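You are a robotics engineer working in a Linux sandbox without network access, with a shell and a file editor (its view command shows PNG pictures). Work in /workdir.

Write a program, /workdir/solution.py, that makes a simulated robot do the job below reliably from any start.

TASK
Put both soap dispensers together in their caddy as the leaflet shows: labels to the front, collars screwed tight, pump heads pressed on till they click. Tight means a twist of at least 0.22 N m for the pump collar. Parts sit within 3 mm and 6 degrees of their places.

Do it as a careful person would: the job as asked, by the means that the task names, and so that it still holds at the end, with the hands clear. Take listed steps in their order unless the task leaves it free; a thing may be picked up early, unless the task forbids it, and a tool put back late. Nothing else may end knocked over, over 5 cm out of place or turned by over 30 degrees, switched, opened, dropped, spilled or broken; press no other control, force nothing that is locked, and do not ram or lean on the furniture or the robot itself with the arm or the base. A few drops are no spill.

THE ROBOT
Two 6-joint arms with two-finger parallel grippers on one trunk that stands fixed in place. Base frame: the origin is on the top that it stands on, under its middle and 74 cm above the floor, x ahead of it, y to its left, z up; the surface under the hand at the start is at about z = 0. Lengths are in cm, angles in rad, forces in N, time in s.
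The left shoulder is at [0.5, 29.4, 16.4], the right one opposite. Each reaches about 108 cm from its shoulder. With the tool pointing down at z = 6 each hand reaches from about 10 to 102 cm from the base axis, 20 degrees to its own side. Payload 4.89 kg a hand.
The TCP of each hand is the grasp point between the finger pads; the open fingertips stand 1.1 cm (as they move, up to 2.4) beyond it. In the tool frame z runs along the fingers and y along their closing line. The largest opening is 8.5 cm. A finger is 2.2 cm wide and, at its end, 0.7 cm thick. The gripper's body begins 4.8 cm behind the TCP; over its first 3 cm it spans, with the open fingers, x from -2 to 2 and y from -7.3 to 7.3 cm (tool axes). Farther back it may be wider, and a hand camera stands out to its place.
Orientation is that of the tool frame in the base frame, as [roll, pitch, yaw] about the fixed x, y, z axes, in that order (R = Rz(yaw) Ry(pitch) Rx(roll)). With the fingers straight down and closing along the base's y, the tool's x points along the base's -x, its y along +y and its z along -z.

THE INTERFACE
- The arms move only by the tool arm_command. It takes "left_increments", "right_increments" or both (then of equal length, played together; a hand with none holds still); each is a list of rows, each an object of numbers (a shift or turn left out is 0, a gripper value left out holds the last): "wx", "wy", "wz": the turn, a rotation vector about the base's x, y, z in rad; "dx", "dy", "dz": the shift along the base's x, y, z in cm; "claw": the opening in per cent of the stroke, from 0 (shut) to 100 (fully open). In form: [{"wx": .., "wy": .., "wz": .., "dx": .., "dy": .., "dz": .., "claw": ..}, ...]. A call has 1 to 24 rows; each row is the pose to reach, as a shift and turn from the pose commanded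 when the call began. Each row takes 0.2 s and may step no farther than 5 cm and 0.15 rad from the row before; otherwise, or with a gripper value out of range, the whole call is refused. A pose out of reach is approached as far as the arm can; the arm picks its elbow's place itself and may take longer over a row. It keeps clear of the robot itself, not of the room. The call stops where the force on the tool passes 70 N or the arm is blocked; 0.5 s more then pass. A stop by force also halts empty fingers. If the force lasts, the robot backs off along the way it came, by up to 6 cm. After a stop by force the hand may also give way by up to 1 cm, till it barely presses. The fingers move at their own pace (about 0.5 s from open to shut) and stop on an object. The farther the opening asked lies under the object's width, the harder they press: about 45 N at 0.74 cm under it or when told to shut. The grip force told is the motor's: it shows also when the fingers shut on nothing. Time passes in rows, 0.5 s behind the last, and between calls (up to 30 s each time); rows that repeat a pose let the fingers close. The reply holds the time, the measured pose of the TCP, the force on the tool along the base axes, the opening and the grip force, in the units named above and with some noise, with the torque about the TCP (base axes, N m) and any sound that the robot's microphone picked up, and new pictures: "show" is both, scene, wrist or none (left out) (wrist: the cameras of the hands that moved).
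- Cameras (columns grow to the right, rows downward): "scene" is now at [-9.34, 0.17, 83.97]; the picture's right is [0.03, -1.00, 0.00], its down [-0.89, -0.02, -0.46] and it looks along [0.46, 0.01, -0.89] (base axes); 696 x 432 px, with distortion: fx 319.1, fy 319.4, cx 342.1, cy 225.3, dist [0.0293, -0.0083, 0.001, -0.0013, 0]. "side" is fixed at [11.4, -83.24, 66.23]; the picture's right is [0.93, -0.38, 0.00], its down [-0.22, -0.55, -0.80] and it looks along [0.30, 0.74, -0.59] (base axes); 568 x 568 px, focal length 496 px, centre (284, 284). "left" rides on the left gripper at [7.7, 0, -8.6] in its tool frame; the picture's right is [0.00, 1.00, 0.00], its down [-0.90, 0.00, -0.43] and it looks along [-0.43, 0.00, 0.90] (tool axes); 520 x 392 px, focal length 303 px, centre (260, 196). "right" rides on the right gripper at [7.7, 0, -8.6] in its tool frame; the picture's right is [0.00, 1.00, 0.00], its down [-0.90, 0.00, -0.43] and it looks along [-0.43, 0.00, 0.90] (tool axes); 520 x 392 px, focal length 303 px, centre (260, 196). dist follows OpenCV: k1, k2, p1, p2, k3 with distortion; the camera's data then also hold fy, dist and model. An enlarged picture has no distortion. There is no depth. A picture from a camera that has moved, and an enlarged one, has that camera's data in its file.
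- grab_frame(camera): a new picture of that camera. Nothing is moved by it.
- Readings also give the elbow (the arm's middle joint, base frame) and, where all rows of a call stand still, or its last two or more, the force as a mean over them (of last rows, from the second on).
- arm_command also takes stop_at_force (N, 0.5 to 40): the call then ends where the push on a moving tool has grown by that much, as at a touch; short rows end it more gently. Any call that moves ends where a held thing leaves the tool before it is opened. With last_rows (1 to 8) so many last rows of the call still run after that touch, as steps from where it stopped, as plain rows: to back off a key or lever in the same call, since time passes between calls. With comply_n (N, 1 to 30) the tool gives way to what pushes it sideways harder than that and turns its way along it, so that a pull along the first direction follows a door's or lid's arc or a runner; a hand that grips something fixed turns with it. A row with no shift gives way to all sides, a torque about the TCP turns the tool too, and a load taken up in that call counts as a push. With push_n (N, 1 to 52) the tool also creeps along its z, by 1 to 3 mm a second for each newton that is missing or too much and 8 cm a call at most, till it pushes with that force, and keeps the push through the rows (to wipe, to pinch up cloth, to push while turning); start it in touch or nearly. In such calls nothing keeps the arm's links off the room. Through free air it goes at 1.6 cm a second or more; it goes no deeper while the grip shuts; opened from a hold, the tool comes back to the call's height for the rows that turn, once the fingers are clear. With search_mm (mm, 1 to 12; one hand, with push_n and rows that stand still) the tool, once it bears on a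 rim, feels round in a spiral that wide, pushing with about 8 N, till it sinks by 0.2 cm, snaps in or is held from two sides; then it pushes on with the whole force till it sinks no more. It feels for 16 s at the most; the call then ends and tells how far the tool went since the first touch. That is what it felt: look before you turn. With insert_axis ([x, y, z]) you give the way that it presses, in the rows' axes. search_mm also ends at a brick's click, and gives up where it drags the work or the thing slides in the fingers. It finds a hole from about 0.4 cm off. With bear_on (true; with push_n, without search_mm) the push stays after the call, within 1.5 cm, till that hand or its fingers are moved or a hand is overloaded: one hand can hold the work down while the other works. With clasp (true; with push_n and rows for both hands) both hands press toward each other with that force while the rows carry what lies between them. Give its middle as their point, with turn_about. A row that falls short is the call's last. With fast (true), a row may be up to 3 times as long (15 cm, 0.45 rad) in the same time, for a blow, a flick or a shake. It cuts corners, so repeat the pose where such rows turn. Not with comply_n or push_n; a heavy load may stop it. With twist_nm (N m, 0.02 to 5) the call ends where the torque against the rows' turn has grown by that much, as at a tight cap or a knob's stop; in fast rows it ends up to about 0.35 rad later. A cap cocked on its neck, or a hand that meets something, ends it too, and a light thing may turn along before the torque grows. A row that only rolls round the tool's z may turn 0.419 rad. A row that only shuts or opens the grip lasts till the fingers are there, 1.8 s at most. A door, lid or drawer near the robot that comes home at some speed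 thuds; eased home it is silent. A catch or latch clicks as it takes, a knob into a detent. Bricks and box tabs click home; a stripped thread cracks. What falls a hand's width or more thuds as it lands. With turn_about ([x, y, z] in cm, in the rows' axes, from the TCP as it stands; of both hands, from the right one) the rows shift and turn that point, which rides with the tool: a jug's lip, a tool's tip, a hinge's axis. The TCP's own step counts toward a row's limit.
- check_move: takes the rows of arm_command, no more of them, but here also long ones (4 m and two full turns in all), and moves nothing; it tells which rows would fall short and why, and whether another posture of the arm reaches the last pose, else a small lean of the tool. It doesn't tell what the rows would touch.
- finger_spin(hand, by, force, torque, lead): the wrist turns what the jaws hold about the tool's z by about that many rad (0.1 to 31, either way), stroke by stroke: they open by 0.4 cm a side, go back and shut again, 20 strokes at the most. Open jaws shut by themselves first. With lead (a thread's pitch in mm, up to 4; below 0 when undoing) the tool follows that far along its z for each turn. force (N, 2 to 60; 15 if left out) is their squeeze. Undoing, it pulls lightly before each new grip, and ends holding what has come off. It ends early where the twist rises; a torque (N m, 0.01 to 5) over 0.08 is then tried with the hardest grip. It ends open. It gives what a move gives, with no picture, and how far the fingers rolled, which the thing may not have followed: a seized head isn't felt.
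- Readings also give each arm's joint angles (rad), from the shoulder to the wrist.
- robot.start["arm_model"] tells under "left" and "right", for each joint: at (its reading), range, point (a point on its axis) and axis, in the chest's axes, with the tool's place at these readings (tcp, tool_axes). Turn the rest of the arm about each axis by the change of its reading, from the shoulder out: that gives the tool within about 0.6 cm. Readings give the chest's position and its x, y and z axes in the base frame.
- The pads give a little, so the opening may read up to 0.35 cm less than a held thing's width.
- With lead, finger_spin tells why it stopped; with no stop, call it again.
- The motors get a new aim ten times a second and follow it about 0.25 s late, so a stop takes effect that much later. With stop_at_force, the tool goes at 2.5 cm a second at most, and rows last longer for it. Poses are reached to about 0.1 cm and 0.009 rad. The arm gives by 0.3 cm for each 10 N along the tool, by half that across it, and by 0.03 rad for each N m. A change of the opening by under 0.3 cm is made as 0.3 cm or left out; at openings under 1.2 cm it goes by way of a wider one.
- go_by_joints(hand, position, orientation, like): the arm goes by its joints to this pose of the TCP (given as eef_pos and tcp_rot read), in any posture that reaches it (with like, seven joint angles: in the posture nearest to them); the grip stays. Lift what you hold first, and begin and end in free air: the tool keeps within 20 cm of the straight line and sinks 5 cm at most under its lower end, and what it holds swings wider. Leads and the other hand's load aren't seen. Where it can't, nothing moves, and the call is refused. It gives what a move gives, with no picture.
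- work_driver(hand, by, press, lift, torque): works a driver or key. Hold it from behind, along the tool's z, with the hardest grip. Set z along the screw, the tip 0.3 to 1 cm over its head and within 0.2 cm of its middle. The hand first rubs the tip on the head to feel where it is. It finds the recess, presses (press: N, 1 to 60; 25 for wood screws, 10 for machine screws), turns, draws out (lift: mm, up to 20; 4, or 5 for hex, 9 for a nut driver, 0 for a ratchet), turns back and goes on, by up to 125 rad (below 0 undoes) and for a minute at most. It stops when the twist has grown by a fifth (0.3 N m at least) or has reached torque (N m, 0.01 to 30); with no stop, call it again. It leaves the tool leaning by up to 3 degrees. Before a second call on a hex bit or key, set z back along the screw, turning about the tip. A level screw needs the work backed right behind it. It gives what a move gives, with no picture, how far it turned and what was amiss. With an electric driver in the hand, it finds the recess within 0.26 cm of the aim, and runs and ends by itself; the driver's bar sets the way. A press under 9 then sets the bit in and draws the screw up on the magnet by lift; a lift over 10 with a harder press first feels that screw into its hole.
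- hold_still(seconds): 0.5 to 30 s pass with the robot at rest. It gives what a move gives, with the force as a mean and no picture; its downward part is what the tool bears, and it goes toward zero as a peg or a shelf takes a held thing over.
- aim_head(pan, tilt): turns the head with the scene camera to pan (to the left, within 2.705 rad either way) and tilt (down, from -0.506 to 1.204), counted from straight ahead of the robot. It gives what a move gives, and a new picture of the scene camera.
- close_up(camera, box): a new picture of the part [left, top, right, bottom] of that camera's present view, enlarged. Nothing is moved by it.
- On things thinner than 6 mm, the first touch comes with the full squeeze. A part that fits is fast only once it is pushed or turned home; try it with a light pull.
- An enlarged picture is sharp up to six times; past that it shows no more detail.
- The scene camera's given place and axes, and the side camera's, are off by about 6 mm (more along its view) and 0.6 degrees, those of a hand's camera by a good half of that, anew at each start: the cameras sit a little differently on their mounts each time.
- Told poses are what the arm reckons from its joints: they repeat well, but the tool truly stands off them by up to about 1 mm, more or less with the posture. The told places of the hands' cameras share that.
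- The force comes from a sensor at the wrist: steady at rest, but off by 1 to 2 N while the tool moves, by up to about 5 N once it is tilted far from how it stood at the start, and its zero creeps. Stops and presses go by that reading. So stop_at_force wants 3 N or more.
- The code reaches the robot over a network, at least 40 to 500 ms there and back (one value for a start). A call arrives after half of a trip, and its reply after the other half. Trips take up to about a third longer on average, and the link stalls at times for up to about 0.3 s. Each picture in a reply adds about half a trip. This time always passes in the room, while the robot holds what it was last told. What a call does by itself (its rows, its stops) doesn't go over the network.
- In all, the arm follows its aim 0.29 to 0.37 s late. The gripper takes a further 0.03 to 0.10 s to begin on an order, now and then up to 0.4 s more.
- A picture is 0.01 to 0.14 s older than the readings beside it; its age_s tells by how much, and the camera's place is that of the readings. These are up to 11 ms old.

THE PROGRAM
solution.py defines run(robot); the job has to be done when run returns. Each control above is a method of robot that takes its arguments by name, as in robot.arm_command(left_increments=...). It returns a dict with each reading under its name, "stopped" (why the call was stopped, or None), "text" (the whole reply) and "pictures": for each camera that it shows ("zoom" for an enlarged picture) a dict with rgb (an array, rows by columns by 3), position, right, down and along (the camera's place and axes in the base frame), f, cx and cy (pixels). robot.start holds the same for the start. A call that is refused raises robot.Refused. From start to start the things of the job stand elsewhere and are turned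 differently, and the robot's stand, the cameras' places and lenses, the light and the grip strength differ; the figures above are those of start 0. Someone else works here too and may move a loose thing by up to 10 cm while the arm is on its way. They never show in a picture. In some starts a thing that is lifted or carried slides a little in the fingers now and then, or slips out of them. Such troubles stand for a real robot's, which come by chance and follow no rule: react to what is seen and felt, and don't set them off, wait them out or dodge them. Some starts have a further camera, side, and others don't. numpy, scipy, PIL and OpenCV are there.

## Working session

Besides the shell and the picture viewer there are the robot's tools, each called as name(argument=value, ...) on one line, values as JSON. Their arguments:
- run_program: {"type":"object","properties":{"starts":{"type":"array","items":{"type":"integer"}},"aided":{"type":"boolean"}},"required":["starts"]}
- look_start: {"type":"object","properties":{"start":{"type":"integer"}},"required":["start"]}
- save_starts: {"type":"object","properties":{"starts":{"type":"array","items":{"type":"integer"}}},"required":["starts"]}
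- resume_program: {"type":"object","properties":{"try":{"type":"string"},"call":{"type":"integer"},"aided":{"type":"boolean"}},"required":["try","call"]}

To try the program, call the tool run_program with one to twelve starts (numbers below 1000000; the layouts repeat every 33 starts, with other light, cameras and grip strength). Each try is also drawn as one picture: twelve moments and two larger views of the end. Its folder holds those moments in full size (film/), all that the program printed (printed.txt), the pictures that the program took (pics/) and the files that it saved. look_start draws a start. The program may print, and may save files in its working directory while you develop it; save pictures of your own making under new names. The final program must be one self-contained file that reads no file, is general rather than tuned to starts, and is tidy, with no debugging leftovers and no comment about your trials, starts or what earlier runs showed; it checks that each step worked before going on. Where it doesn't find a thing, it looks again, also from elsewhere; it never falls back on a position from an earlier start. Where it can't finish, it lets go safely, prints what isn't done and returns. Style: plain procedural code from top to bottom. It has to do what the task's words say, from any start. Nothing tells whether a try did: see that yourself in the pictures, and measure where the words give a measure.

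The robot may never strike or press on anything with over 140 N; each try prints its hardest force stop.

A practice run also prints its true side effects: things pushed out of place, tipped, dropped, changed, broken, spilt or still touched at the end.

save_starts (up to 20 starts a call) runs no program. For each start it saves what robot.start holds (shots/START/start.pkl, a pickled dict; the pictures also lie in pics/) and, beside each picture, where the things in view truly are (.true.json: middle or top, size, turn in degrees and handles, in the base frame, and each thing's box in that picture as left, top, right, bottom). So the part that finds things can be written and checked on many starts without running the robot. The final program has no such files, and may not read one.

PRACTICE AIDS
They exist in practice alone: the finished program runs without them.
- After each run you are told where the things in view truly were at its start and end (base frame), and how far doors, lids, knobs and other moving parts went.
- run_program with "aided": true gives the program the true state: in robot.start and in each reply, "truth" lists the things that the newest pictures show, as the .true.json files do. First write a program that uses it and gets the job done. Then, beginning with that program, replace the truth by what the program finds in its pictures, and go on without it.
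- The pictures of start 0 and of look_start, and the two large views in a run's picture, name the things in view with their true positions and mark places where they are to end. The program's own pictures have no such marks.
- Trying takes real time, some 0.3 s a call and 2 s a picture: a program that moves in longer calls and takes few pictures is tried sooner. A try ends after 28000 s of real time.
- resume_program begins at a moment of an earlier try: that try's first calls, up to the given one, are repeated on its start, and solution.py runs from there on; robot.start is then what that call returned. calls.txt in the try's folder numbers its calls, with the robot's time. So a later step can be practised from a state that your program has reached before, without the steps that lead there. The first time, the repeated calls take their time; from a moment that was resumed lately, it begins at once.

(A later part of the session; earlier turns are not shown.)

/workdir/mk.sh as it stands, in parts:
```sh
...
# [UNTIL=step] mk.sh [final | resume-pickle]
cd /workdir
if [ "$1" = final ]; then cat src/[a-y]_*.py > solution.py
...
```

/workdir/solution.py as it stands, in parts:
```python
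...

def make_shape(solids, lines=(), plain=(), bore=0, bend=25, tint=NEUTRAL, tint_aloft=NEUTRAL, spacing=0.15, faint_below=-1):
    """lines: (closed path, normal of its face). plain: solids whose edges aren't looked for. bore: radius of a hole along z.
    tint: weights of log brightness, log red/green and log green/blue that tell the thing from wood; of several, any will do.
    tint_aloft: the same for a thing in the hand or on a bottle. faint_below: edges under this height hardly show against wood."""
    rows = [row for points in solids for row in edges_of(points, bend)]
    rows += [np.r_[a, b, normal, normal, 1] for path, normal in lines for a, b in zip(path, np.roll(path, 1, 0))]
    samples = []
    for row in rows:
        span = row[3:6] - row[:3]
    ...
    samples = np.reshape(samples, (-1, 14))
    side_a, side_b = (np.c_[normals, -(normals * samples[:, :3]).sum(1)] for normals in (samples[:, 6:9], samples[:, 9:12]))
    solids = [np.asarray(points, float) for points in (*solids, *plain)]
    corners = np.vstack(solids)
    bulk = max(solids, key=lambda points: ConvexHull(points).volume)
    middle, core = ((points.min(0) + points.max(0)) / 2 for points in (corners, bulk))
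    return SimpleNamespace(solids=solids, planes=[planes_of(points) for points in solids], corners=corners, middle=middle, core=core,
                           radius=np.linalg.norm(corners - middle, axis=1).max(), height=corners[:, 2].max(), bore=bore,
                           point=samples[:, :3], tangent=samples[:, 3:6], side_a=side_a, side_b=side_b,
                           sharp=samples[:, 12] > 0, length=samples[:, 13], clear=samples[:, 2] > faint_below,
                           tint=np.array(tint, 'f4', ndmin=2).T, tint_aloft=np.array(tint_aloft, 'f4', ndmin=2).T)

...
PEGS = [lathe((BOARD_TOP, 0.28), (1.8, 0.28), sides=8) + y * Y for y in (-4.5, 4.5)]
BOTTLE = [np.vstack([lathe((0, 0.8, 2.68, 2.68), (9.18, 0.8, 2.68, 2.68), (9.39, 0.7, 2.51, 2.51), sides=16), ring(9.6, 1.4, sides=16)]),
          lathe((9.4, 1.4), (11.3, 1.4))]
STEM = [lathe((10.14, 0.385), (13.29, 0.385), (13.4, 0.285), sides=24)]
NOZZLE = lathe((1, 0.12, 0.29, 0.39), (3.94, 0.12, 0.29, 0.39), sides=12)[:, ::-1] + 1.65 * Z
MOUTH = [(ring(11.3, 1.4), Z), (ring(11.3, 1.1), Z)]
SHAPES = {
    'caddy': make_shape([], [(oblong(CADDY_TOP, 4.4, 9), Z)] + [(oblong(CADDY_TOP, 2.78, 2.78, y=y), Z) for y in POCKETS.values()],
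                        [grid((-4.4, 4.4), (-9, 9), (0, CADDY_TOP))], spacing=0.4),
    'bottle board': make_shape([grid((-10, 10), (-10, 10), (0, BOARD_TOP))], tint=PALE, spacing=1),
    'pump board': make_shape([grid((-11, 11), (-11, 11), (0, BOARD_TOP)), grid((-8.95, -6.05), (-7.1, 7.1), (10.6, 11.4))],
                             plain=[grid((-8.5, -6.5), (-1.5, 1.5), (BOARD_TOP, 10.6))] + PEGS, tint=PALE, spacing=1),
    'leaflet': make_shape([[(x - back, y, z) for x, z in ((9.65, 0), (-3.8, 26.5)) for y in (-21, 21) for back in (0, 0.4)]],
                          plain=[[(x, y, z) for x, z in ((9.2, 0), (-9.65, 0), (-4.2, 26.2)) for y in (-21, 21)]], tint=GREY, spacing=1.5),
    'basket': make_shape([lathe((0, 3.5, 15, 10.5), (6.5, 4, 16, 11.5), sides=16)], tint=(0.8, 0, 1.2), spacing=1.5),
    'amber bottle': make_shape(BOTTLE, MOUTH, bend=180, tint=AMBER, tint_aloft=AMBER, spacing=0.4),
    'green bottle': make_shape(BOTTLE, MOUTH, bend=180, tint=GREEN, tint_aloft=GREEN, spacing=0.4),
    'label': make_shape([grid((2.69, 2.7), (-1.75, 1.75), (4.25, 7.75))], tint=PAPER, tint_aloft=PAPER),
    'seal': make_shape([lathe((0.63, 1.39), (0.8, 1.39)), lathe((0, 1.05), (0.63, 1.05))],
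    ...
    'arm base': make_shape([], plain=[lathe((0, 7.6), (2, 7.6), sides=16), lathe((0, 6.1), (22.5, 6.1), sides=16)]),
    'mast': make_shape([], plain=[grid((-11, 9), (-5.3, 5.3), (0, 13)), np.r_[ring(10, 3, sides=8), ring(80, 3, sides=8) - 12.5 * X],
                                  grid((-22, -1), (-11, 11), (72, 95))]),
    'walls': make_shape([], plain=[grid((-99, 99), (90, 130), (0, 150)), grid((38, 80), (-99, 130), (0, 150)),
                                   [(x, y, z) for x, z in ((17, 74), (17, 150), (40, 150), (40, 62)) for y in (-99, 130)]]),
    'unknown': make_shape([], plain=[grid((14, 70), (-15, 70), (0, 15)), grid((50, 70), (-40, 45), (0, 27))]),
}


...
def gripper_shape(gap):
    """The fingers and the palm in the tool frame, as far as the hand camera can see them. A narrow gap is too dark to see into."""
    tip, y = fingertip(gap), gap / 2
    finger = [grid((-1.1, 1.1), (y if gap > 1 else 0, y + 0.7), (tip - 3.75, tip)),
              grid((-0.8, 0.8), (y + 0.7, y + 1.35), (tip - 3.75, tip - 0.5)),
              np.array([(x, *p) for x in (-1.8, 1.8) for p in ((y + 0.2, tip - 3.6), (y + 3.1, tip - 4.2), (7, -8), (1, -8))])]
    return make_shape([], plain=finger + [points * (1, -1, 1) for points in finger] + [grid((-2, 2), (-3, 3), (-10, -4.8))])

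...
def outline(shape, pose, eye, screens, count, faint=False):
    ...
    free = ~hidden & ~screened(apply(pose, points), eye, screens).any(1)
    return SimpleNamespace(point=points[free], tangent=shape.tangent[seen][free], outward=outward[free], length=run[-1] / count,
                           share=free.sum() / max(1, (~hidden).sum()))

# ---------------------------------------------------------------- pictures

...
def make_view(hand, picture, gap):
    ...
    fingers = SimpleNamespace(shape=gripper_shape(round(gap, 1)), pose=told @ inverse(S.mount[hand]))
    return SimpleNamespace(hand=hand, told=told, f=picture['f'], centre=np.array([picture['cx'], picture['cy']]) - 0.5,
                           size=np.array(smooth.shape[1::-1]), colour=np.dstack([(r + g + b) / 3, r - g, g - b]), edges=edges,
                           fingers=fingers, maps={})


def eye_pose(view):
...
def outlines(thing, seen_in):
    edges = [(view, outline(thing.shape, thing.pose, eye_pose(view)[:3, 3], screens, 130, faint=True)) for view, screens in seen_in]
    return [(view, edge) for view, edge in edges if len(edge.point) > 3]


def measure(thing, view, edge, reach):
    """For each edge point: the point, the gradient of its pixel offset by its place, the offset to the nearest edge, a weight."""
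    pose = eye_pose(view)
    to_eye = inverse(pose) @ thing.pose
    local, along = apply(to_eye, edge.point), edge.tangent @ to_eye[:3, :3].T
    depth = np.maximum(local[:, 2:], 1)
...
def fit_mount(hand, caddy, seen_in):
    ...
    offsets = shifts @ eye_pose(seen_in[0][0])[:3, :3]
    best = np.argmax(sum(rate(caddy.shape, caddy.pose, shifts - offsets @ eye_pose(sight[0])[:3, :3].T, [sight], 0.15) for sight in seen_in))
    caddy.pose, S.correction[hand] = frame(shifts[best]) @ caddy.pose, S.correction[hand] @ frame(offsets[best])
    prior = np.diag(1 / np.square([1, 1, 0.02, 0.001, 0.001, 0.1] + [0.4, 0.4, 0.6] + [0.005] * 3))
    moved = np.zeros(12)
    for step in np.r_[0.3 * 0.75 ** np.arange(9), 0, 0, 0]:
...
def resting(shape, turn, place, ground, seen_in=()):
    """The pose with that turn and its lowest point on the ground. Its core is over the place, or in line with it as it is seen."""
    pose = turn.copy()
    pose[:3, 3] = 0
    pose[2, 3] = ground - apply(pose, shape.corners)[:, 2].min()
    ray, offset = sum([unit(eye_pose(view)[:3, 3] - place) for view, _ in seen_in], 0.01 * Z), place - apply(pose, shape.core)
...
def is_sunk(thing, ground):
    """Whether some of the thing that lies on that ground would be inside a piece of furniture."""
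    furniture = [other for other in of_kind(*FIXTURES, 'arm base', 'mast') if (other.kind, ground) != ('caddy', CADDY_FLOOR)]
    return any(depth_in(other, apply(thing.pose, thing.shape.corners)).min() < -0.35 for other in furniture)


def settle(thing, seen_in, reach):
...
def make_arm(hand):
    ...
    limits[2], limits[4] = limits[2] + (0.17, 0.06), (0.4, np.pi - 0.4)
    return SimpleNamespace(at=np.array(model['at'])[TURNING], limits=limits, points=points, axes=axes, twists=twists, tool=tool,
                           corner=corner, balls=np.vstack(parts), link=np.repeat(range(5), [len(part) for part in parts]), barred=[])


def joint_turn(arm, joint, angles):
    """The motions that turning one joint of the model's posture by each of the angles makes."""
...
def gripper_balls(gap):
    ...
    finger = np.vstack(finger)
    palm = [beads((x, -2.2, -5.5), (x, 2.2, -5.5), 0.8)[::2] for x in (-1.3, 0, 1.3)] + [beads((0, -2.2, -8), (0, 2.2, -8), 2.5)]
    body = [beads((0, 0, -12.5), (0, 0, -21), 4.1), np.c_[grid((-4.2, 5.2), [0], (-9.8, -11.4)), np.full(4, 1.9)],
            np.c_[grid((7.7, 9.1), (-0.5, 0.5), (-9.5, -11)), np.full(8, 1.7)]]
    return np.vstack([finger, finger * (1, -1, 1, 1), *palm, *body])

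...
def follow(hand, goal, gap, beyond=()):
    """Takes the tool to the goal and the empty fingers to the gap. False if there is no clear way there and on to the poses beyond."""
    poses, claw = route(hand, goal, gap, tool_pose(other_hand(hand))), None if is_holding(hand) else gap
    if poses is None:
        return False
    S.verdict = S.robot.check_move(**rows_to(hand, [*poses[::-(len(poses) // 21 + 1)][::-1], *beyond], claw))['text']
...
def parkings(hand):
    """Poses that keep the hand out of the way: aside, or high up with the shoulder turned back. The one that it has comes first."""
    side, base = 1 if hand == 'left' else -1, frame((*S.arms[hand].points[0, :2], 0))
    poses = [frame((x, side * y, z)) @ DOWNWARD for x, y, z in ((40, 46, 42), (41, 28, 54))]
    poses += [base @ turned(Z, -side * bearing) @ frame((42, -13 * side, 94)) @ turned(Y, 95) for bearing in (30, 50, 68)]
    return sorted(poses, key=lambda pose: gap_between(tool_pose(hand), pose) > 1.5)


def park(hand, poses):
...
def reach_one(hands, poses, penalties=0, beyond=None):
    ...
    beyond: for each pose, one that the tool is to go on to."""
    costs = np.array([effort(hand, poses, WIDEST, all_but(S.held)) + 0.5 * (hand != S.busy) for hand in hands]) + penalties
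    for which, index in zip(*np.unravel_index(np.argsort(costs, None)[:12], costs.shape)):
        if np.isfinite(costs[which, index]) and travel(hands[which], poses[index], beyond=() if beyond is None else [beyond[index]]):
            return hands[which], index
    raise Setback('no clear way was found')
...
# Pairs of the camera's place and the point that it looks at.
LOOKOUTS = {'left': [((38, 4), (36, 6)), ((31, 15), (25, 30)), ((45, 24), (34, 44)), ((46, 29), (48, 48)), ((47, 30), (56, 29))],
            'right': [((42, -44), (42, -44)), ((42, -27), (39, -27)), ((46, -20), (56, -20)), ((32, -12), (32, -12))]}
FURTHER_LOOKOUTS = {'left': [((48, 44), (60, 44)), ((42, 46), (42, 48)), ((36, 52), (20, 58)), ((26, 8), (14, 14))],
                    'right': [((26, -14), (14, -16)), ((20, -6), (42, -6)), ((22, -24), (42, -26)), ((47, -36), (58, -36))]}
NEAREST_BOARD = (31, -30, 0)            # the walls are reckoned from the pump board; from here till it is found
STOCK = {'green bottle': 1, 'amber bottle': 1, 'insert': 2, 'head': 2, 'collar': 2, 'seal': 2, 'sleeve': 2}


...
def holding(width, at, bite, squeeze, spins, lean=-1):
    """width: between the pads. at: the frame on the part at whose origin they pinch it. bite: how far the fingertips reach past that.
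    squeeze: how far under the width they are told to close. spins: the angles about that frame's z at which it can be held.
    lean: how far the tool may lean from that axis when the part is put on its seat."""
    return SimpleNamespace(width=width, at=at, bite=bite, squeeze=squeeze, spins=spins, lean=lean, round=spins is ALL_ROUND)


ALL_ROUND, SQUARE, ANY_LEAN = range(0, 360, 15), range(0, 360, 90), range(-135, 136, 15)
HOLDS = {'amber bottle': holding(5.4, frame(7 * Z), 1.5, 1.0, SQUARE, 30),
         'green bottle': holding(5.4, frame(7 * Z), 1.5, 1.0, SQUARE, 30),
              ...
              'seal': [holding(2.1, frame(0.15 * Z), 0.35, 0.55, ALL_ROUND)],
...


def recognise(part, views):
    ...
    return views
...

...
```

```bash
cd /workdir && rm -rf src_036 && cp -r src src_036 && cat > wrap.py <<'EOF'
import sys; sys.path.insert(0,'/workdir')
from ed import *
R={}
def r(key,text,upto=None): R[key]=(text.strip('\n'),upto)
r('a135','''
def make_shape(solids, lines=(), plain=(), bore=0, bend=25, tint=NEUTRAL, tint_aloft=NEUTRAL, spacing=0.15,
               faint_below=-1):
    """lines: (closed path, normal of its face). plain: solids whose edges aren't looked for.
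    bore: radius of a hole along z. faint_below: edges under this height hardly show against wood.
    tint: weights of log brightness, log red/green and log green/blue that tell the thing from wood; of several,
    any will do. tint_aloft: the same for a thing in the hand or on a bottle."""
''',138)
r('a148','''
    side_a, side_b = (np.c_[normals, -(normals * samples[:, :3]).sum(1)]
                      for normals in (samples[:, 6:9], samples[:, 9:12]))
''')
r('a153','''
    return SimpleNamespace(solids=solids, planes=[planes_of(points) for points in solids], corners=corners,
                           middle=middle, core=core, radius=np.linalg.norm(corners - middle, axis=1).max(),
                           height=corners[:, 2].max(), bore=bore,
''',154)
r('a164','''
BOTTLE = [np.vstack([lathe((0, 0.8, 2.68, 2.68), (9.18, 0.8, 2.68, 2.68), (9.39, 0.7, 2.51, 2.51), sides=16),
                     ring(9.6, 1.4, sides=16)]),
''')
r('a170','''
    'caddy': make_shape([], [(oblong(CADDY_TOP, 4.4, 9), Z)]
                        + [(oblong(CADDY_TOP, 2.78, 2.78, y=y), Z) for y in POCKETS.values()],
''')
r('a173','''
    'pump board': make_shape([grid((-11, 11), (-11, 11), (0, BOARD_TOP)),
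                              grid((-8.95, -6.05), (-7.1, 7.1), (10.6, 11.4))],
''')
r('a175','''
    'leaflet': make_shape([[(x - back, y, z) for x, z in ((9.65, 0), (-3.8, 26.5))
                            for y in (-21, 21) for back in (0, 0.4)]],
                          plain=[[(x, y, z) for x, z in ((9.2, 0), (-9.65, 0), (-4.2, 26.2)) for y in (-21, 21)]],
                          tint=GREY, spacing=1.5),
''',176)
r('a193','''
    'mast': make_shape([], plain=[grid((-11, 9), (-5.3, 5.3), (0, 13)),
                                  np.r_[ring(10, 3, sides=8), ring(80, 3, sides=8) - 12.5 * X],
''')
r('a196','''
                                   [(x, y, z) for x, z in ((17, 74), (17, 150), (40, 150), (40, 62))
                                    for y in (-99, 130)]]),
''')
r('a208','''
    """The fingers and the palm in the tool frame, as far as the hand camera can see them.
    A narrow gap is too dark to see into."""
    tip, y = fingertip(gap), gap / 2
    knuckle = ((y + 0.2, tip - 3.6), (y + 3.1, tip - 4.2), (7, -8), (1, -8))
''',209)
r('a212','''
              np.array([(x, *corner) for x in (-1.8, 1.8) for corner in knuckle])]
    palm = grid((-2, 2), (-3, 3), (-10, -4.8))
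    return make_shape([], plain=finger + [points * (1, -1, 1) for points in finger] + [palm])
''',213)
r('a270','''
    With them their directions, outward normals (0 off the silhouette), the length per point and the share seen."""
''')
r('a281','''
    beside = points + 0.15 * outward - ray * 2 * shape.radius
    hidden, inner = self_screened(np.r_[points, beside], local_eye, shape).reshape(2, -1)
''')
r('a284','''
    return SimpleNamespace(point=points[free], tangent=shape.tangent[seen][free], outward=outward[free],
                           length=run[-1] / count, share=free.sum() / max(1, (~hidden).sum()))
''',285)
r('b17','''
    return SimpleNamespace(hand=hand, told=told, f=picture['f'], centre=np.array([picture['cx'], picture['cy']]) - 0.5,
                           size=np.array(smooth.shape[1::-1]), colour=np.dstack([(r + g + b) / 3, r - g, g - b]),
                           edges=edges, fingers=fingers, maps={})
''',19)
r('b94','''
    """For each shift of the pose and each point of the edge: its pixel, and how well edges and colour bear it out."""
''')
r('b143','''
    edges = [(view, outline(thing.shape, thing.pose, eye_pose(view)[:3, 3], screens, 130, faint=True))
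             for view, screens in seen_in]
''')
r('b148','''
    """For each edge point: the point, the gradient of its pixel offset by its place, the offset to the nearest edge
    in the picture, and a weight."""
''')
r('b167','''
    between = ((after - before) / (2 * np.maximum(2 * at - before - after, 1e-9))).clip(-1, 1)
    offsets = steps[1:-1][best[1]] + between * (steps[1] - steps[0])
''')
r('b193','''
    """Looks for the fitted thing, or for any of the poses, up to so many cm off along each of the axes, and for a
    head's nozzle to either side. Moves the thing if it shows clearly better there, and by the toll more for each cm."""
''',194)
r('b211','''
    best = np.argmax(sum(rate(caddy.shape, caddy.pose, shifts - offsets @ eye_pose(sight[0])[:3, :3].T, [sight], 0.15)
                         for sight in seen_in))
''')
r('c9','''
# Where to look for each piece of furniture: the ranges of x and y, and how many degrees it may be turned.
FIXTURES = {'caddy': ((18, 48), (-25, 35), 50),
            'pump board': ((22, 48), (-42, 12), 20),
            'bottle board': ((22, 48), (10, 56), 25),
            'leaflet': ((44, 70), (-20, 32), 20),
            'basket': ((24, 48), (-70, -26), 12)}
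''',10)
r('c47','''
    """The pose with that turn and its lowest point on the ground.
    Its core is over the place, or in line with it as it is seen."""
''')
r('c51','''
    ray = sum([unit(eye_pose(view)[:3, 3] - place) for view, _ in seen_in], 0.01 * Z)
    offset = place - apply(pose, shape.core)
''')
r('c82','''
    size = 2.0 if kind in POCKETS else min(0.45 * shape.radius, 0.8)
    heights = (2.7, 5.7) if kind in POCKETS else np.add((0.3, 1.3), 0.5 * min(shape.core[2], 2))
''')
r('c124','''
    furniture = [other for other in of_kind(*FIXTURES, 'arm base', 'mast')
                 if (other.kind, ground) != ('caddy', CADDY_FLOOR)]
''')
r('c129','''
    """Fits the thing freely. A pose in which it rests on the ground is the likelier, most of all if it lies flat."""
''')
r('c141','''
    overhang = 0.4 if is_flat else 0.4 + 0.4 * thing.shape.radius
    grounds = (RACK_PLACES[0][2], 2.3) if is_hanging else grounds_near(middle, overhang)
''')
r('c182','''
    """What may be parts of that kind, the clearest first. Tipped poses are tried where upright ones are too few."""
''')
r('c188','''
    usual_tilts = TILTS[kind] if kind in POCKETS else TILTS[kind][:1]
    found = [identify(kind, place, views, usual_tilts, reach, S.things) for place in places]
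''')
r('c196','''
    """For the bottle's front, left, back and right: above 0 where the label shows, below 0 where the side is bare."""
''')
r('d37','''
    points = apply(chest, np.array(model['point'])[TURNING])
    axes = unit(np.array(model['axis'])[TURNING] @ chest[:3, :3].T)
''')
r('d49','''
    return SimpleNamespace(at=np.array(model['at'])[TURNING], limits=limits, points=points, axes=axes, twists=twists,
                           tool=tool, corner=corner, balls=np.vstack(parts),
                           link=np.repeat(range(5), [len(part) for part in parts]), barred=[])
''',50)
r('d92','''
    to_wrist = carried_by(motion, wrist) - shoulder
    forearm, upper, span = (np.cross(lift, v) for v in (wrist - elbow, shoulder - elbow, to_wrist))
''')
r('d94','''
    turns[1] = turn_toward(lift, carried_by(joint_turn(arm, 2, turns[2]), wrist) - shoulder, to_wrist)
    motion = joint_turn(arm, 2, -turns[2]) @ joint_turn(arm, 1, -turns[1]) @ motion
    turns[3] = turn_toward(pitch, yaw, motion[:, :3, :3] @ yaw)
''',95)
r('d110','''
    palm = [beads((x, -2.2, -5.5), (x, 2.2, -5.5), 0.8)[::2] for x in (-1.3, 0, 1.3)]
    palm += [beads((0, -2.2, -8), (0, 2.2, -8), 2.5)]
''')
r('d140','''
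            depth = np.where(distance[near] > 0, np.maximum(depth, distance[near]), depth)
            room[near] = np.minimum(room[near], depth - radii[near])
''')
r('d160','''
    on_arm = carried_by(link_poses(arm, joints)[:, arm.link], arm.balls)
    centres = np.hstack([on_arm, carried_by(poses[:, None], balls)])
''')
r('d165','''
    """For each tool pose: the room of each ball of that arm from the rest of the robot, then from things and bench."""
''')
r('d167','''
    around = [thing for thing in things if thing.kind != 'arm base']
    outer = np.minimum(room_among(around, centres, radii), centres[..., 2] - radii)
''')
r('d171','''
        apart = room_between(centres[:, far], radii[far] + SHY, centres[:, near], radii[near])
        inner[:, far] = np.minimum(inner[:, far], apart)
''')
r('d173','''
        other, other_poses = other_hand(hand), other_pose[None]
        other_centres, other_radii, _ = body_of(other, other_poses, postures(other, other_poses)[0], gap_of(other))
''',174)
r('e73','''
    """Takes the tool to the goal and the empty fingers to the gap.
    False if there is no clear way there and on to the poses beyond."""
''')
r('e87','''
    """Poses that keep the hand out of the way: aside, or high up with the shoulder turned back.
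    The one that it has comes first."""
''')
r('e90','''
    poses += [base @ turned(Z, -side * bearing) @ frame((42, -13 * side, 94)) @ turned(Y, 95)
              for bearing in (30, 50, 68)]
''')
r('e104','''
        leaves_room = room_at(hand, last, joints, gap, [], pose).min() > 0 and route(hand, goal, gap, pose)
        if leaves_room and park(other, [pose]):
''')
r('e118','''
    costs = np.array([effort(hand, poses, WIDEST, all_but(S.held)) + 0.5 * (hand != S.busy) for hand in hands])
    costs = costs + penalties
''')
r('e120','''
        onward = [] if beyond is None else [beyond[index]]
        if np.isfinite(costs[which, index]) and travel(hands[which], poses[index], beyond=onward):
''')
r('f6','''
LOOKOUTS = {'left': [((38, 4), (36, 6)), ((31, 15), (25, 30)), ((45, 24), (34, 44)), ((46, 29), (48, 48)),
                     ((47, 30), (56, 29))],
''')
r('f9','''
                    'right': [((26, -14), (14, -16)), ((20, -6), (42, -6)), ((22, -24), (42, -26)),
                              ((47, -36), (58, -36))]}
''')
r('f70','''
        aside = -9 if hand == 'right' or above[1, 3] > 6 else 9
        for y, z, yaw in ((0, 32, 0), (aside, 26, 0), (0, 22, 0), (0, 22, 90), (0, 22, -90)):
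''')
r('f82','''
    """Takes a find for true. If all of its kind are known or another part lies there, it is kept as a spare."""
    is_vacant = room_among(of_kind(*STOCK), core_of(part)[None], 0)[0] > 0.2
    is_wanted = is_vacant and len(of_kind(part.kind)) < STOCK[part.kind]
''',83)
r('f88','''
    """Finds the parts that aren't known. Doubtful finds come last, lest they hide others.
    A find counts less where one has proved false."""
''')
r('f94','''
            part.score -= 0.05 * sum(old.kind == kind and gap_between(old.pose, part.pose) < 2 for old in S.refuted)
''')
r('f134','''
        best = max(loose(kind), default=None,
                   key=lambda part: part.score - 0.2 * len(part.tried) + (gap_between(part.pose, near) < 4))
''')
r('g6','''
    """width: between the pads. at: the frame on the part at whose origin they pinch it.
    bite: how far the fingertips reach past that. squeeze: how far under the width they are told to close.
    spins: the angles about that frame's z at which it can be held.
    lean: how far the tool may lean from that axis when the part is put on its seat."""
    return SimpleNamespace(width=width, at=at, bite=bite, squeeze=squeeze, spins=spins, lean=lean,
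                           round=spins is ALL_ROUND)
''',9)
r('g23','''
              'insert': [holding(1.5, frame(8.2 * Z), 0.5, 0.7, ALL_ROUND),
                         holding(0.53, frame(5 * Z), 0.4, 0.53, ALL_ROUND)],
              'head': [holding(2.6, frame(1.6 * Z), 0.5, 1.0,
                               [side + spin for side in (90, 270) for spin in (-50, -40, -30, 30, 40, 50)]),
''',24)
r('g35','''
        reach, ground = 3.5 if part.kind in POCKETS else 1.2, lowest if lowest > 5 else None
        rival = identify(part.kind, core_of(part), views, TILTS[part.kind], reach, all_but(part), ground)
''',36)
r('g39','''
    is_racked = (part.kind == 'insert' and tilt_of(guess.pose) < 10
                 and any(gap_between(guess.pose, pose) < 0.7 for pose in rack_poses()))
''')
r('g49','''
    """Turns the bottle's frame so that its front is the side likeliest to bear the label. True if that is certain."""
''')
r('g59','''
    from_arm = room_between(lines, 0.5, centres[:, link < 4], radii[link < 4])
    return np.minimum(from_arm, room_among(all_but(part), lines, 0)).min(1) < 0
''')
r('g69','''
        gains = [sum(way @ (part.pose @ turned(Z, 90 * side))[:3, 0] > 0.35 for side in sides)
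                 + min([angle_between(way, eye_pose(view)[:3, 3] - middle) for view in views] + [45]) / 10
                 for way in ways]
        poses = np.array([camera_at('left', middle + (20 + 2 * radius) * way, middle, down)
                          for way in ways for down in (X, Y, -Y, -X)])
        penalties = [8 * is_blocked(hand, poses, part) - np.repeat(gains, 4) for hand in HANDS]
        hand, _ = reach_one(HANDS, poses, penalties)
''',72)
r('g82','''
    """Tool poses that hold the part, each with its lean from the part's axis and how far off their best place the
    pads are."""
''')
r('g90','''
            shifts = [(frame(-lower * Z) @ nominal @ frame(-back * Z), lower / 3 + 2 * back)
                      for lower in lowers for back in backs]
''')
r('g92','''
            is_ring = part.kind in ('seal', 'sleeve')
            asides = (0, -0.45, 0.45, -0.88, 0.88) if lean else (0, -0.55, 0.55) if is_ring else [0]
''')
r('g94','''
            shifts = [(nominal @ frame((aside, 0, -back)), np.hypot(aside, 1.5 * back))
                      for aside in asides for back in backs]
''')
r('g101','''
    """Ways to take the part by that hold at those leans from its axis.
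    Along its axis alone, they have to suit its seat too."""
''')
r('g110','''
        crowded = (2 * (1.2 - tool_room(frame(Z) @ tools, gap, others)).clip(0)
                   + 6 * (0.3 - tool_room(tools, gap, others)).clip(0))
''')
r('g118','''
            strain = (effort(hand, tools, gap, others) + effort(hand, hovers, gap, S.things)) / 2
            total = cost + strain + 0.5 * (hand != S.busy)
''')
r('g121','''
                seated = seat @ inverse(part.pose) @ tools
                onward += effort(hand, seated, hold.width + 1.5, all_but(part, *of_kind('caddy'))) / 2
''')
r('g124','''
                                      direct=np.isfinite(onward[i]),
                                      at_hand=is_near(tool_pose(hand), hovers[i], 3, 0.4))
''')
r('g130','''
    """Takes a hand over the part for the best grip that it can get to. Choices of hold and leans that give none are
    struck off. loyalty: how much worse a grip may be over which a hand stands already."""
''',131)
r('g135','''
            is_new = not any(plan.hand == other.hand and is_near(plan.tool, other.tool, 9, 0.4) for other in tried)
            if is_new and len(tried) < 20:
''')
r('g156','''
    holds = [HOLDS[part.kind], *MAKESHIFTS.get(part.kind, [])]
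    choices = [(holds[0], [0])] + [(hold, ANY_LEAN) for hold in holds]
''')
r('g237','''
        poses = [resting(part.shape, turned(Z, heading) @ leaning, spot, 0) for (_, spot), heading in places]
        poses = np.array(poses) @ inverse(part.grip)
''')
r('g244','''
            efforts = [effort(hand, regrips @ turned(Z, spin), WIDEST, others) for spin in (0, 180)]
            cost += np.min(efforts, axis=0).clip(0, 30)
''')
r('g250','''
    """Tool poses that hang the held insert into the rack's hole farthest from the other insert, and their costs."""
    others = [other for other in of_kind('insert') if other is not insert]
    hole = max(rack_poses(), key=lambda pose: sum(gap_between(pose, other.pose) for other in others))
''',251)
r('g260','''
    is_for_rack = part.kind == 'insert' and part.direct
    (goals, costs), height = (rack_places(part), 12.5) if is_for_rack else (bench_places(part), 3)
''')
r('h55','''
    """Measures where the caddy and the part that takes the next one stand. False if the caddy isn't where it was."""
''')
r('h91','''
        _, index = reach_one([hand], hovers, np.repeat(costs, 2), beyond=np.repeat(frame(seat.rest * Z) @ goals, 2, 0))
''')
r('h101','''
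        is_untouched = feel(hand, above, bottom, 5, 0.3 if step == 'insert' else 0.15)
        if is_untouched and not is_blind and sight_caddy(hand).score < 0.06:
''')
r('h144','''
    """Pushes the held head onto the stem till it clicks, and sets its nozzle to the front. True if it has gone on."""
''')
r('h159','''
    """Looks at the part that was just let go, from further sides if need be. True if it sits where and as it should."""
''')
r('h161','''
    aim = apply(seat, 12 * Z if step == 'insert' else part.shape.middle)
    size, tipping = (9, 0.002) if step == 'insert' else (2 * part.shape.radius + 3, 0.03)
''')
r('h164','''
            front = frame((8, 0, 22 - seat[2, 3])) @ turned(Z, 180) @ DOWNWARD
            fronts = [seat @ turned(Z, bearing) @ front for bearing in bearings]
''')
r('h169','''
        refit(found, seen_in, (0.7, 0.7, higher), (0.2, 0.2, 0.01 + higher / 7, tipping, tipping, 0.1))
''')
r('h173','''
        turn = np.degrees(np.linalg.norm(turn_of(part.pose @ inverse(seat))))
        askew = turn if step in ('bottle', 'head') else tilt_of(part.pose)
''')
r('h182','''
    """Gets the step's part into a hand, upright. True if the hand has taken it on the stem, where it was left."""
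''')
r('h188','''
        is_in_line = np.hypot(*(part.pose - seat_of(step, pocket))[:2, 3]) < 0.5
        if SEATS[step].guide == 'insert' and is_in_line and excess(part, step) < 0.5:
''')
r('h197','''
    """The steps still to do, in the leaflet's order.
    The bottle in hand goes first; one that gives trouble waits for the other."""
    in_hand = S.held.kind if S.held else None
    pockets = sorted(S.stacks, key=lambda pocket: -1 if pocket == in_hand else S.attempts['bottle', pocket] // 3)
''',198)
for f in (A,B,C,Dd,Ee,F,G,H):
    k=f.split('/')[-1][0]; L=open(f.replace('/src/','/src_036/')).read().split('\n')
    for key in sorted((x for x in R if x[0]==k),key=lambda x:-int(x[1:])):
        n=int(key[1:]); text,upto=R[key]; L[n-1:(upto or n)]=text.split('\n')
    open(f,'w').write('\n'.join(L))
EOF
python wrap.py && awk 'length>120 {print FILENAME":"FNR":"length": "$0}' src/[a-y]_*.py; for f in src/[a-y]_*.py; do diff -U1 src_036/$(basename $f) $f | grep -c '^[-+]'; done; ./mk.sh final; diff -U1 <(cat src_036/[a-y]_*.py) solution.py | grep -v '^@@' | cut -c1-125 | head -230
```

```text
59
24
34
39
20
24
88
35
1865 solution.py
--- /dev/fd/63	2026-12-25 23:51:30.747885193 +0000
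+++ solution.py	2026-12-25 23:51:30.491885182 +0000
 
-def make_shape(solids, lines=(), plain=(), bore=0, bend=25, tint=NEUTRAL, tint_aloft=NEUTRAL, spacing=0.15, faint_below=-1):
-    """lines: (closed path, normal of its face). plain: solids whose edges aren't looked for. bore: radius of a hole along z
-    tint: weights of log brightness, log red/green and log green/blue that tell the thing from wood; of several, any will do
-    tint_aloft: the same for a thing in the hand or on a bottle. faint_below: edges under this height hardly show against wo
+def make_shape(solids, lines=(), plain=(), bore=0, bend=25, tint=NEUTRAL, tint_aloft=NEUTRAL, spacing=0.15,
+               faint_below=-1):
+    """lines: (closed path, normal of its face). plain: solids whose edges aren't looked for.
+    bore: radius of a hole along z. faint_below: edges under this height hardly show against wood.
+    tint: weights of log brightness, log red/green and log green/blue that tell the thing from wood; of several,
+    any will do. tint_aloft: the same for a thing in the hand or on a bottle."""
     rows = [row for points in solids for row in edges_of(points, bend)]
     samples = np.reshape(samples, (-1, 14))
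-    side_a, side_b = (np.c_[normals, -(normals * samples[:, :3]).sum(1)] for normals in (samples[:, 6:9], samples[:, 9:12]))
+    side_a, side_b = (np.c_[normals, -(normals * samples[:, :3]).sum(1)]
+                      for normals in (samples[:, 6:9], samples[:, 9:12]))
     solids = [np.asarray(points, float) for points in (*solids, *plain)]
     middle, core = ((points.min(0) + points.max(0)) / 2 for points in (corners, bulk))
-    return SimpleNamespace(solids=solids, planes=[planes_of(points) for points in solids], corners=corners, middle=middle, c
-                           radius=np.linalg.norm(corners - middle, axis=1).max(), height=corners[:, 2].max(), bore=bore,
+    return SimpleNamespace(solids=solids, planes=[planes_of(points) for points in solids], corners=corners,
+                           middle=middle, core=core, radius=np.linalg.norm(corners - middle, axis=1).max(),
+                           height=corners[:, 2].max(), bore=bore,
                            point=samples[:, :3], tangent=samples[:, 3:6], side_a=side_a, side_b=side_b,
 PEGS = [lathe((BOARD_TOP, 0.28), (1.8, 0.28), sides=8) + y * Y for y in (-4.5, 4.5)]
-BOTTLE = [np.vstack([lathe((0, 0.8, 2.68, 2.68), (9.18, 0.8, 2.68, 2.68), (9.39, 0.7, 2.51, 2.51), sides=16), ring(9.6, 1.4,
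+BOTTLE = [np.vstack([lathe((0, 0.8, 2.68, 2.68), (9.18, 0.8, 2.68, 2.68), (9.39, 0.7, 2.51, 2.51), sides=16),
+                     ring(9.6, 1.4, sides=16)]),
           lathe((9.4, 1.4), (11.3, 1.4))]
 SHAPES = {
-    'caddy': make_shape([], [(oblong(CADDY_TOP, 4.4, 9), Z)] + [(oblong(CADDY_TOP, 2.78, 2.78, y=y), Z) for y in POCKETS.val
+    'caddy': make_shape([], [(oblong(CADDY_TOP, 4.4, 9), Z)]
+                        + [(oblong(CADDY_TOP, 2.78, 2.78, y=y), Z) for y in POCKETS.values()],
                         [grid((-4.4, 4.4), (-9, 9), (0, CADDY_TOP))], spacing=0.4),
     'bottle board': make_shape([grid((-10, 10), (-10, 10), (0, BOARD_TOP))], tint=PALE, spacing=1),
-    'pump board': make_shape([grid((-11, 11), (-11, 11), (0, BOARD_TOP)), grid((-8.95, -6.05), (-7.1, 7.1), (10.6, 11.4))],
+    'pump board': make_shape([grid((-11, 11), (-11, 11), (0, BOARD_TOP)),
+                              grid((-8.95, -6.05), (-7.1, 7.1), (10.6, 11.4))],
                              plain=[grid((-8.5, -6.5), (-1.5, 1.5), (BOARD_TOP, 10.6))] + PEGS, tint=PALE, spacing=1),
-    'leaflet': make_shape([[(x - back, y, z) for x, z in ((9.65, 0), (-3.8, 26.5)) for y in (-21, 21) for back in (0, 0.4)]]
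-                          plain=[[(x, y, z) for x, z in ((9.2, 0), (-9.65, 0), (-4.2, 26.2)) for y in (-21, 21)]], tint=GREY
+    'leaflet': make_shape([[(x - back, y, z) for x, z in ((9.65, 0), (-3.8, 26.5))
+                            for y in (-21, 21) for back in (0, 0.4)]],
+                          plain=[[(x, y, z) for x, z in ((9.2, 0), (-9.65, 0), (-4.2, 26.2)) for y in (-21, 21)]],
+                          tint=GREY, spacing=1.5),
     'basket': make_shape([lathe((0, 3.5, 15, 10.5), (6.5, 4, 16, 11.5), sides=16)], tint=(0.8, 0, 1.2), spacing=1.5),
     'arm base': make_shape([], plain=[lathe((0, 7.6), (2, 7.6), sides=16), lathe((0, 6.1), (22.5, 6.1), sides=16)]),
-    'mast': make_shape([], plain=[grid((-11, 9), (-5.3, 5.3), (0, 13)), np.r_[ring(10, 3, sides=8), ring(80, 3, sides=8) - 1
+    'mast': make_shape([], plain=[grid((-11, 9), (-5.3, 5.3), (0, 13)),
+                                  np.r_[ring(10, 3, sides=8), ring(80, 3, sides=8) - 12.5 * X],
                                   grid((-22, -1), (-11, 11), (72, 95))]),
     'walls': make_shape([], plain=[grid((-99, 99), (90, 130), (0, 150)), grid((38, 80), (-99, 130), (0, 150)),
-                                   [(x, y, z) for x, z in ((17, 74), (17, 150), (40, 150), (40, 62)) for y in (-99, 130)]]),
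+                                   [(x, y, z) for x, z in ((17, 74), (17, 150), (40, 150), (40, 62))
+                                    for y in (-99, 130)]]),
     'unknown': make_shape([], plain=[grid((14, 70), (-15, 70), (0, 15)), grid((50, 70), (-40, 45), (0, 27))]),
 def gripper_shape(gap):
-    """The fingers and the palm in the tool frame, as far as the hand camera can see them. A narrow gap is too dark to see i
+    """The fingers and the palm in the tool frame, as far as the hand camera can see them.
+    A narrow gap is too dark to see into."""
     tip, y = fingertip(gap), gap / 2
+    knuckle = ((y + 0.2, tip - 3.6), (y + 3.1, tip - 4.2), (7, -8), (1, -8))
     finger = [grid((-1.1, 1.1), (y if gap > 1 else 0, y + 0.7), (tip - 3.75, tip)),
               grid((-0.8, 0.8), (y + 0.7, y + 1.35), (tip - 3.75, tip - 0.5)),
-              np.array([(x, *p) for x in (-1.8, 1.8) for p in ((y + 0.2, tip - 3.6), (y + 3.1, tip - 4.2), (7, -8), (1, -8))
-    return make_shape([], plain=finger + [points * (1, -1, 1) for points in finger] + [grid((-2, 2), (-3, 3), (-10, -4.8))])
+              np.array([(x, *corner) for x in (-1.8, 1.8) for corner in knuckle])]
+    palm = grid((-2, 2), (-3, 3), (-10, -4.8))
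+    return make_shape([], plain=finger + [points * (1, -1, 1) for points in finger] + [palm])
 
     """Up to that many points on the edges that the eye sees past the screens, in the shape's frame.
-    With them their directions, outward normals (0 off the silhouette), the length per point and the share that is seen."""
+    With them their directions, outward normals (0 off the silhouette), the length per point and the share seen."""
     local_eye = apply(inverse(pose), eye)
     outward *= np.sign((outward * (shape.side_a[seen] + shape.side_b[seen])[:, :3]).sum(1))[:, None]
-    hidden, inner = self_screened(np.r_[points, points + 0.15 * outward - ray * 2 * shape.radius], local_eye, shape).reshape
+    beside = points + 0.15 * outward - ray * 2 * shape.radius
+    hidden, inner = self_screened(np.r_[points, beside], local_eye, shape).reshape(2, -1)
     outward[(a == b)[seen] | inner] = 0
     free = ~hidden & ~screened(apply(pose, points), eye, screens).any(1)
-    return SimpleNamespace(point=points[free], tangent=shape.tangent[seen][free], outward=outward[free], length=run[-1] / co
-                           share=free.sum() / max(1, (~hidden).sum()))
+    return SimpleNamespace(point=points[free], tangent=shape.tangent[seen][free], outward=outward[free],
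+                           length=run[-1] / count, share=free.sum() / max(1, (~hidden).sum()))
 
     return SimpleNamespace(hand=hand, told=told, f=picture['f'], centre=np.array([picture['cx'], picture['cy']]) - 0.5,
-                           size=np.array(smooth.shape[1::-1]), colour=np.dstack([(r + g + b) / 3, r - g, g - b]), edges=edge
-                           fingers=fingers, maps={})
+                           size=np.array(smooth.shape[1::-1]), colour=np.dstack([(r + g + b) / 3, r - g, g - b]),
+                           edges=edges, fingers=fingers, maps={})
 
 def support(shape, pose, shifts, view, edge, blur):
-    """For each shift of the pose and each point of the edge: its pixel, and how well edges and colour bear it out (up to 1)
+    """For each shift of the pose and each point of the edge: its pixel, and how well edges and colour bear it out."""
     back = inverse(eye_pose(view))
 def outlines(thing, seen_in):
-    edges = [(view, outline(thing.shape, thing.pose, eye_pose(view)[:3, 3], screens, 130, faint=True)) for view, screens in 
+    edges = [(view, outline(thing.shape, thing.pose, eye_pose(view)[:3, 3], screens, 130, faint=True))
+             for view, screens in seen_in]
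     return [(view, edge) for view, edge in edges if len(edge.point) > 3]
 def measure(thing, view, edge, reach):
-    """For each edge point: the point, the gradient of its pixel offset by its place, the offset to the nearest edge, a weig
+    """For each edge point: the point, the gradient of its pixel offset by its place, the offset to the nearest edge
+    in the picture, and a weight."""
     pose = eye_pose(view)
     before, at, after = before[best], at[best], after[best]
-    offsets = steps[1:-1][best[1]] + ((after - before) / (2 * np.maximum(2 * at - before - after, 1e-9))).clip(-1, 1) * (ste
+    between = ((after - before) / (2 * np.maximum(2 * at - before - after, 1e-9))).clip(-1, 1)
+    offsets = steps[1:-1][best[1]] + between * (steps[1] - steps[0])
     slopes = (np.c_[normals, -(normals * rays).sum(1)] * scale) @ pose[:3, :3].T
 def refit(thing, seen_in, spans, give, axes=np.eye(3), poses=None, toll=0):
-    """Looks for the fitted thing, or for any of the poses, up to so many cm off along each of the axes,
-    and for a head's nozzle to either side. Moves the thing if it shows clearly better there, and better by the toll for eac
+    """Looks for the fitted thing, or for any of the poses, up to so many cm off along each of the axes, and for a
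+    head's nozzle to either side. Moves the thing if it shows clearly better there, and by the toll more for each cm."""
     step = min(0.25, 0.12 * thing.shape.radius)
     offsets = shifts @ eye_pose(seen_in[0][0])[:3, :3]
-    best = np.argmax(sum(rate(caddy.shape, caddy.pose, shifts - offsets @ eye_pose(sight[0])[:3, :3].T, [sight], 0.15) for s
+    best = np.argmax(sum(rate(caddy.shape, caddy.pose, shifts - offsets @ eye_pose(sight[0])[:3, :3].T, [sight], 0.15)
+                         for sight in seen_in))
     caddy.pose, S.correction[hand] = frame(shifts[best]) @ caddy.pose, S.correction[hand] @ frame(offsets[best])
 BOARDS = ('bottle board', 'pump board')
-FIXTURES = {'caddy': ((18, 48), (-25, 35), 50), 'pump board': ((22, 48), (-42, 12), 20), 'bottle board': ((22, 48), (10, 56)
-            'leaflet': ((44, 70), (-20, 32), 20), 'basket': ((24, 48), (-70, -26), 12)}
+# Where to look for each piece of furniture: the ranges of x and y, and how many degrees it may be turned.
+FIXTURES = {'caddy': ((18, 48), (-25, 35), 50),
+            'pump board': ((22, 48), (-42, 12), 20),
+            'bottle board': ((22, 48), (10, 56), 25),
+            'leaflet': ((44, 70), (-20, 32), 20),
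+            'basket': ((24, 48), (-70, -26), 12)}
 
 def resting(shape, turn, place, ground, seen_in=()):
-    """The pose with that turn and its lowest point on the ground. Its core is over the place, or in line with it as it is s
+    """The pose with that turn and its lowest point on the ground.
+    Its core is over the place, or in line with it as it is seen."""
     pose = turn.copy()
     pose[2, 3] = ground - apply(pose, shape.corners)[:, 2].min()
-    ray, offset = sum([unit(eye_pose(view)[:3, 3] - place) for view, _ in seen_in], 0.01 * Z), place - apply(pose, shape.cor
+    ray = sum([unit(eye_pose(view)[:3, 3] - place) for view, _ in seen_in], 0.01 * Z)
+    offset = place - apply(pose, shape.core)
     pose[:2, 3] = (offset - ray / ray[2] * offset[2])[:2]
     xs, ys = np.arange(2, 72, step), np.arange(-62, 74, step)
-    size, heights = (2.0, (2.7, 5.7)) if kind in POCKETS else (min(0.45 * shape.radius, 0.8), np.add((0.3, 1.3), 0.5 * min(s
+    size = 2.0 if kind in POCKETS else min(0.45 * shape.radius, 0.8)
+    heights = (2.7, 5.7) if kind in POCKETS else np.add((0.3, 1.3), 0.5 * min(shape.core[2], 2))
     around = np.round(ring(0, 3.5 * size / step, sides=8)[:, :2]).astype(int)
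     """Whether some of the thing that lies on that ground would be inside a piece of furniture."""
-    furniture = [other for other in of_kind(*FIXTURES, 'arm base', 'mast') if (other.kind, ground) != ('caddy', CADDY_FLOOR)
+    furniture = [other for other in of_kind(*FIXTURES, 'arm base', 'mast')
+                 if (other.kind, ground) != ('caddy', CADDY_FLOOR)]
     return any(depth_in(other, apply(thing.pose, thing.shape.corners)).min() < -0.35 for other in furniture)
 def settle(thing, seen_in, reach):
-    """Fits the thing freely. A pose close to that in which it rests on the ground is the likelier, most of all if it lies f
+    """Fits the thing freely. A pose in which it rests on the ground is the likelier, most of all if it lies flat."""
     fit(thing, seen_in, FREE, reach)
     is_hanging = thing.kind == 'insert' and is_flat
-    grounds = (RACK_PLACES[0][2], 2.3) if is_hanging else grounds_near(middle, 0.4 if is_flat else 0.4 + 0.4 * thing.shape.r
+    overhang = 0.4 if is_flat else 0.4 + 0.4 * thing.shape.radius
+    grounds = (RACK_PLACES[0][2], 2.3) if is_hanging else grounds_near(middle, overhang)
     thing.score *= 0.88 if is_bottle else 0.5
 def find_parts(kind, views, count):
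-    """What may be parts of that kind, the clearest first. Tipped poses are tried where upright ones don't make up the count
+    """What may be parts of that kind, the clearest first. Tipped poses are tried where upright ones are too few."""
     reach = 4.2 if kind in POCKETS else 0.35 * SHAPES[kind].radius + 0.3
     places = blobs(kind, views, 2 if kind in POCKETS else 7)
-    found = [identify(kind, place, views, TILTS[kind][:None if kind in POCKETS else 1], reach, S.things) for place in places
+    usual_tilts = TILTS[kind] if kind in POCKETS else TILTS[kind][:1]
+    found = [identify(kind, place, views, usual_tilts, reach, S.things) for place in places]
     for i in np.argsort([-thing.score for thing in found]):
 def label_signs(bottle, views):
-    """For the bottle's front, left, back and right: above 0 where the label shows, below 0 where the side is seen bare, els
+    """For the bottle's front, left, back and right: above 0 where the label shows, below 0 where the side is bare."""
     signs = np.zeros(4)
     tool = chest @ frame_from_axes(model['tcp'], model['tool_axes'])
-    points, axes = apply(chest, np.array(model['point'])[TURNING]), unit(np.array(model['axis'])[TURNING] @ chest[:3, :3].T)
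+    points = apply(chest, np.array(model['point'])[TURNING])
+    axes = unit(np.array(model['axis'])[TURNING] @ chest[:3, :3].T)
     twists = np.zeros((6, 4, 4))
     limits[2], limits[4] = limits[2] + (0.17, 0.06), (0.4, np.pi - 0.4)
-    return SimpleNamespace(at=np.array(model['at'])[TURNING], limits=limits, points=points, axes=axes, twists=twists, tool=t
-                           corner=corner, balls=np.vstack(parts), link=np.repeat(range(5), [len(part) for part in parts]), b
+    return SimpleNamespace(at=np.array(model['at'])[TURNING], limits=limits, points=points, axes=axes, twists=twists,
+                           tool=tool, corner=corner, balls=np.vstack(parts),
+                           link=np.repeat(range(5), [len(part) for part in parts]), barred=[])
 
     motion = motion @ joint_turn(arm, 5, -turns[5]) @ joint_turn(arm, 4, -turns[4])
-    forearm, upper, span = (np.cross(lift, v) for v in (wrist - elbow, shoulder - elbow, carried_by(motion, wrist) - shoulde
+    to_wrist = carried_by(motion, wrist) - shoulder
+    forearm, upper, span = (np.cross(lift, v) for v in (wrist - elbow, shoulder - elbow, to_wrist))
     turns[2] = turn_till(bend, forearm, upper, (forearm @ forearm + upper @ upper - (span ** 2).sum(1)) / 2)
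-    turns[1] = turn_toward(lift, carried_by(joint_turn(arm, 2, turns[2]), wrist) - shoulder, carried_by(motion, wrist) - sho
-    turns[3] = turn_toward(pitch, yaw, (joint_turn(arm, 2, -turns[2]) @ joint_turn(arm, 1, -turns[1]) @ motion)[:, :3, :3] @
+    turns[1] = turn_toward(lift, carried_by(joint_turn(arm, 2, turns[2]), wrist) - shoulder, to_wrist)
+    motion = joint_turn(arm, 2, -turns[2]) @ joint_turn(arm, 1, -turns[1]) @ motion
+    turns[3] = turn_toward(pitch, yaw, motion[:, :3, :3] @ yaw)
     low, high = arm.limits.T
     finger = np.vstack(finger)
-    palm = [beads((x, -2.2, -5.5), (x, 2.2, -5.5), 0.8)[::2] for x in (-1.3, 0, 1.3)] + [beads((0, -2.2, -8), (0, 2.2, -8), 
+    palm = [beads((x, -2.2, -5.5), (x, 2.2, -5.5), 0.8)[::2] for x in (-1.3, 0, 1.3)]
+    palm += [beads((0, -2.2, -8), (0, 2.2, -8), 2.5)]
     body = [beads((0, 0, -12.5), (0, 0, -21), 4.1), np.c_[grid((-4.2, 5.2), [0], (-9.8, -11.4)), np.full(4, 1.9)],
             depth = depth_in(thing, centres[near])
-            room[near] = np.minimum(room[near], np.where(distance[near] > 0, np.maximum(depth, distance[near]), depth) - rad
+            depth = np.where(distance[near] > 0, np.maximum(depth, distance[near]), depth)
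+            room[near] = np.minimum(room[near], depth - radii[near])
     return room.reshape(shape)
     arm, balls = S.arms[hand], tool_balls(hand, gap)
-    centres = np.hstack([carried_by(link_poses(arm, joints)[:, arm.link], arm.balls), carried_by(poses[:, None], balls)])
+    on_arm = carried_by(link_poses(arm, joints)[:, arm.link], arm.balls)
+    centres = np.hstack([on_arm, carried_by(poses[:, None], balls)])
     return centres, np.r_[arm.balls[:, 3], balls[:, 3]], np.r_[arm.link, np.full(len(balls), 5)]
 def room_at(hand, poses, joints, gap, things, other_pose=None):
-    """For each tool pose: the room of each ball of that arm from the rest of the robot, then from the things and the bench 
+    """For each tool pose: the room of each ball of that arm from the rest of the robot, then from things and bench."""
     centres, radii, link = body_of(hand, poses, joints, gap)
-    outer = np.minimum(room_among([thing for thing in things if thing.kind != 'arm base'], centres, radii), centres[..., 2] 
+    around = [thing for thing in things if thing.kind != 'arm base']
+    outer = np.minimum(room_among(around, centres, radii), centres[..., 2] - radii)
     inner = np.full(outer.shape, ROOMY + 1)
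     for far, near in ((link > 2, link < 2), (link == 5, link == 2)):
-        inner[:, far] = np.minimum(inner[:, far], room_between(centres[:, far], radii[far] + SHY, centres[:, near], radii[ne
+        apart = room_between(centres[:, far], radii[far] + SHY, centres[:, near], radii[near])
+        inner[:, far] = np.minimum(inner[:, far], apart)
     if other_pose is not None:
-        other = other_hand(hand)
-        other_centres, other_radii, _ = body_of(other, other_pose[None], postures(other, other_pose[None])[0], gap_of(other)
+        other, other_poses = other_hand(hand), other_pose[None]
+        other_centres, other_radii, _ = body_of(other, other_poses, postures(other, other_poses)[0], gap_of(other))
```

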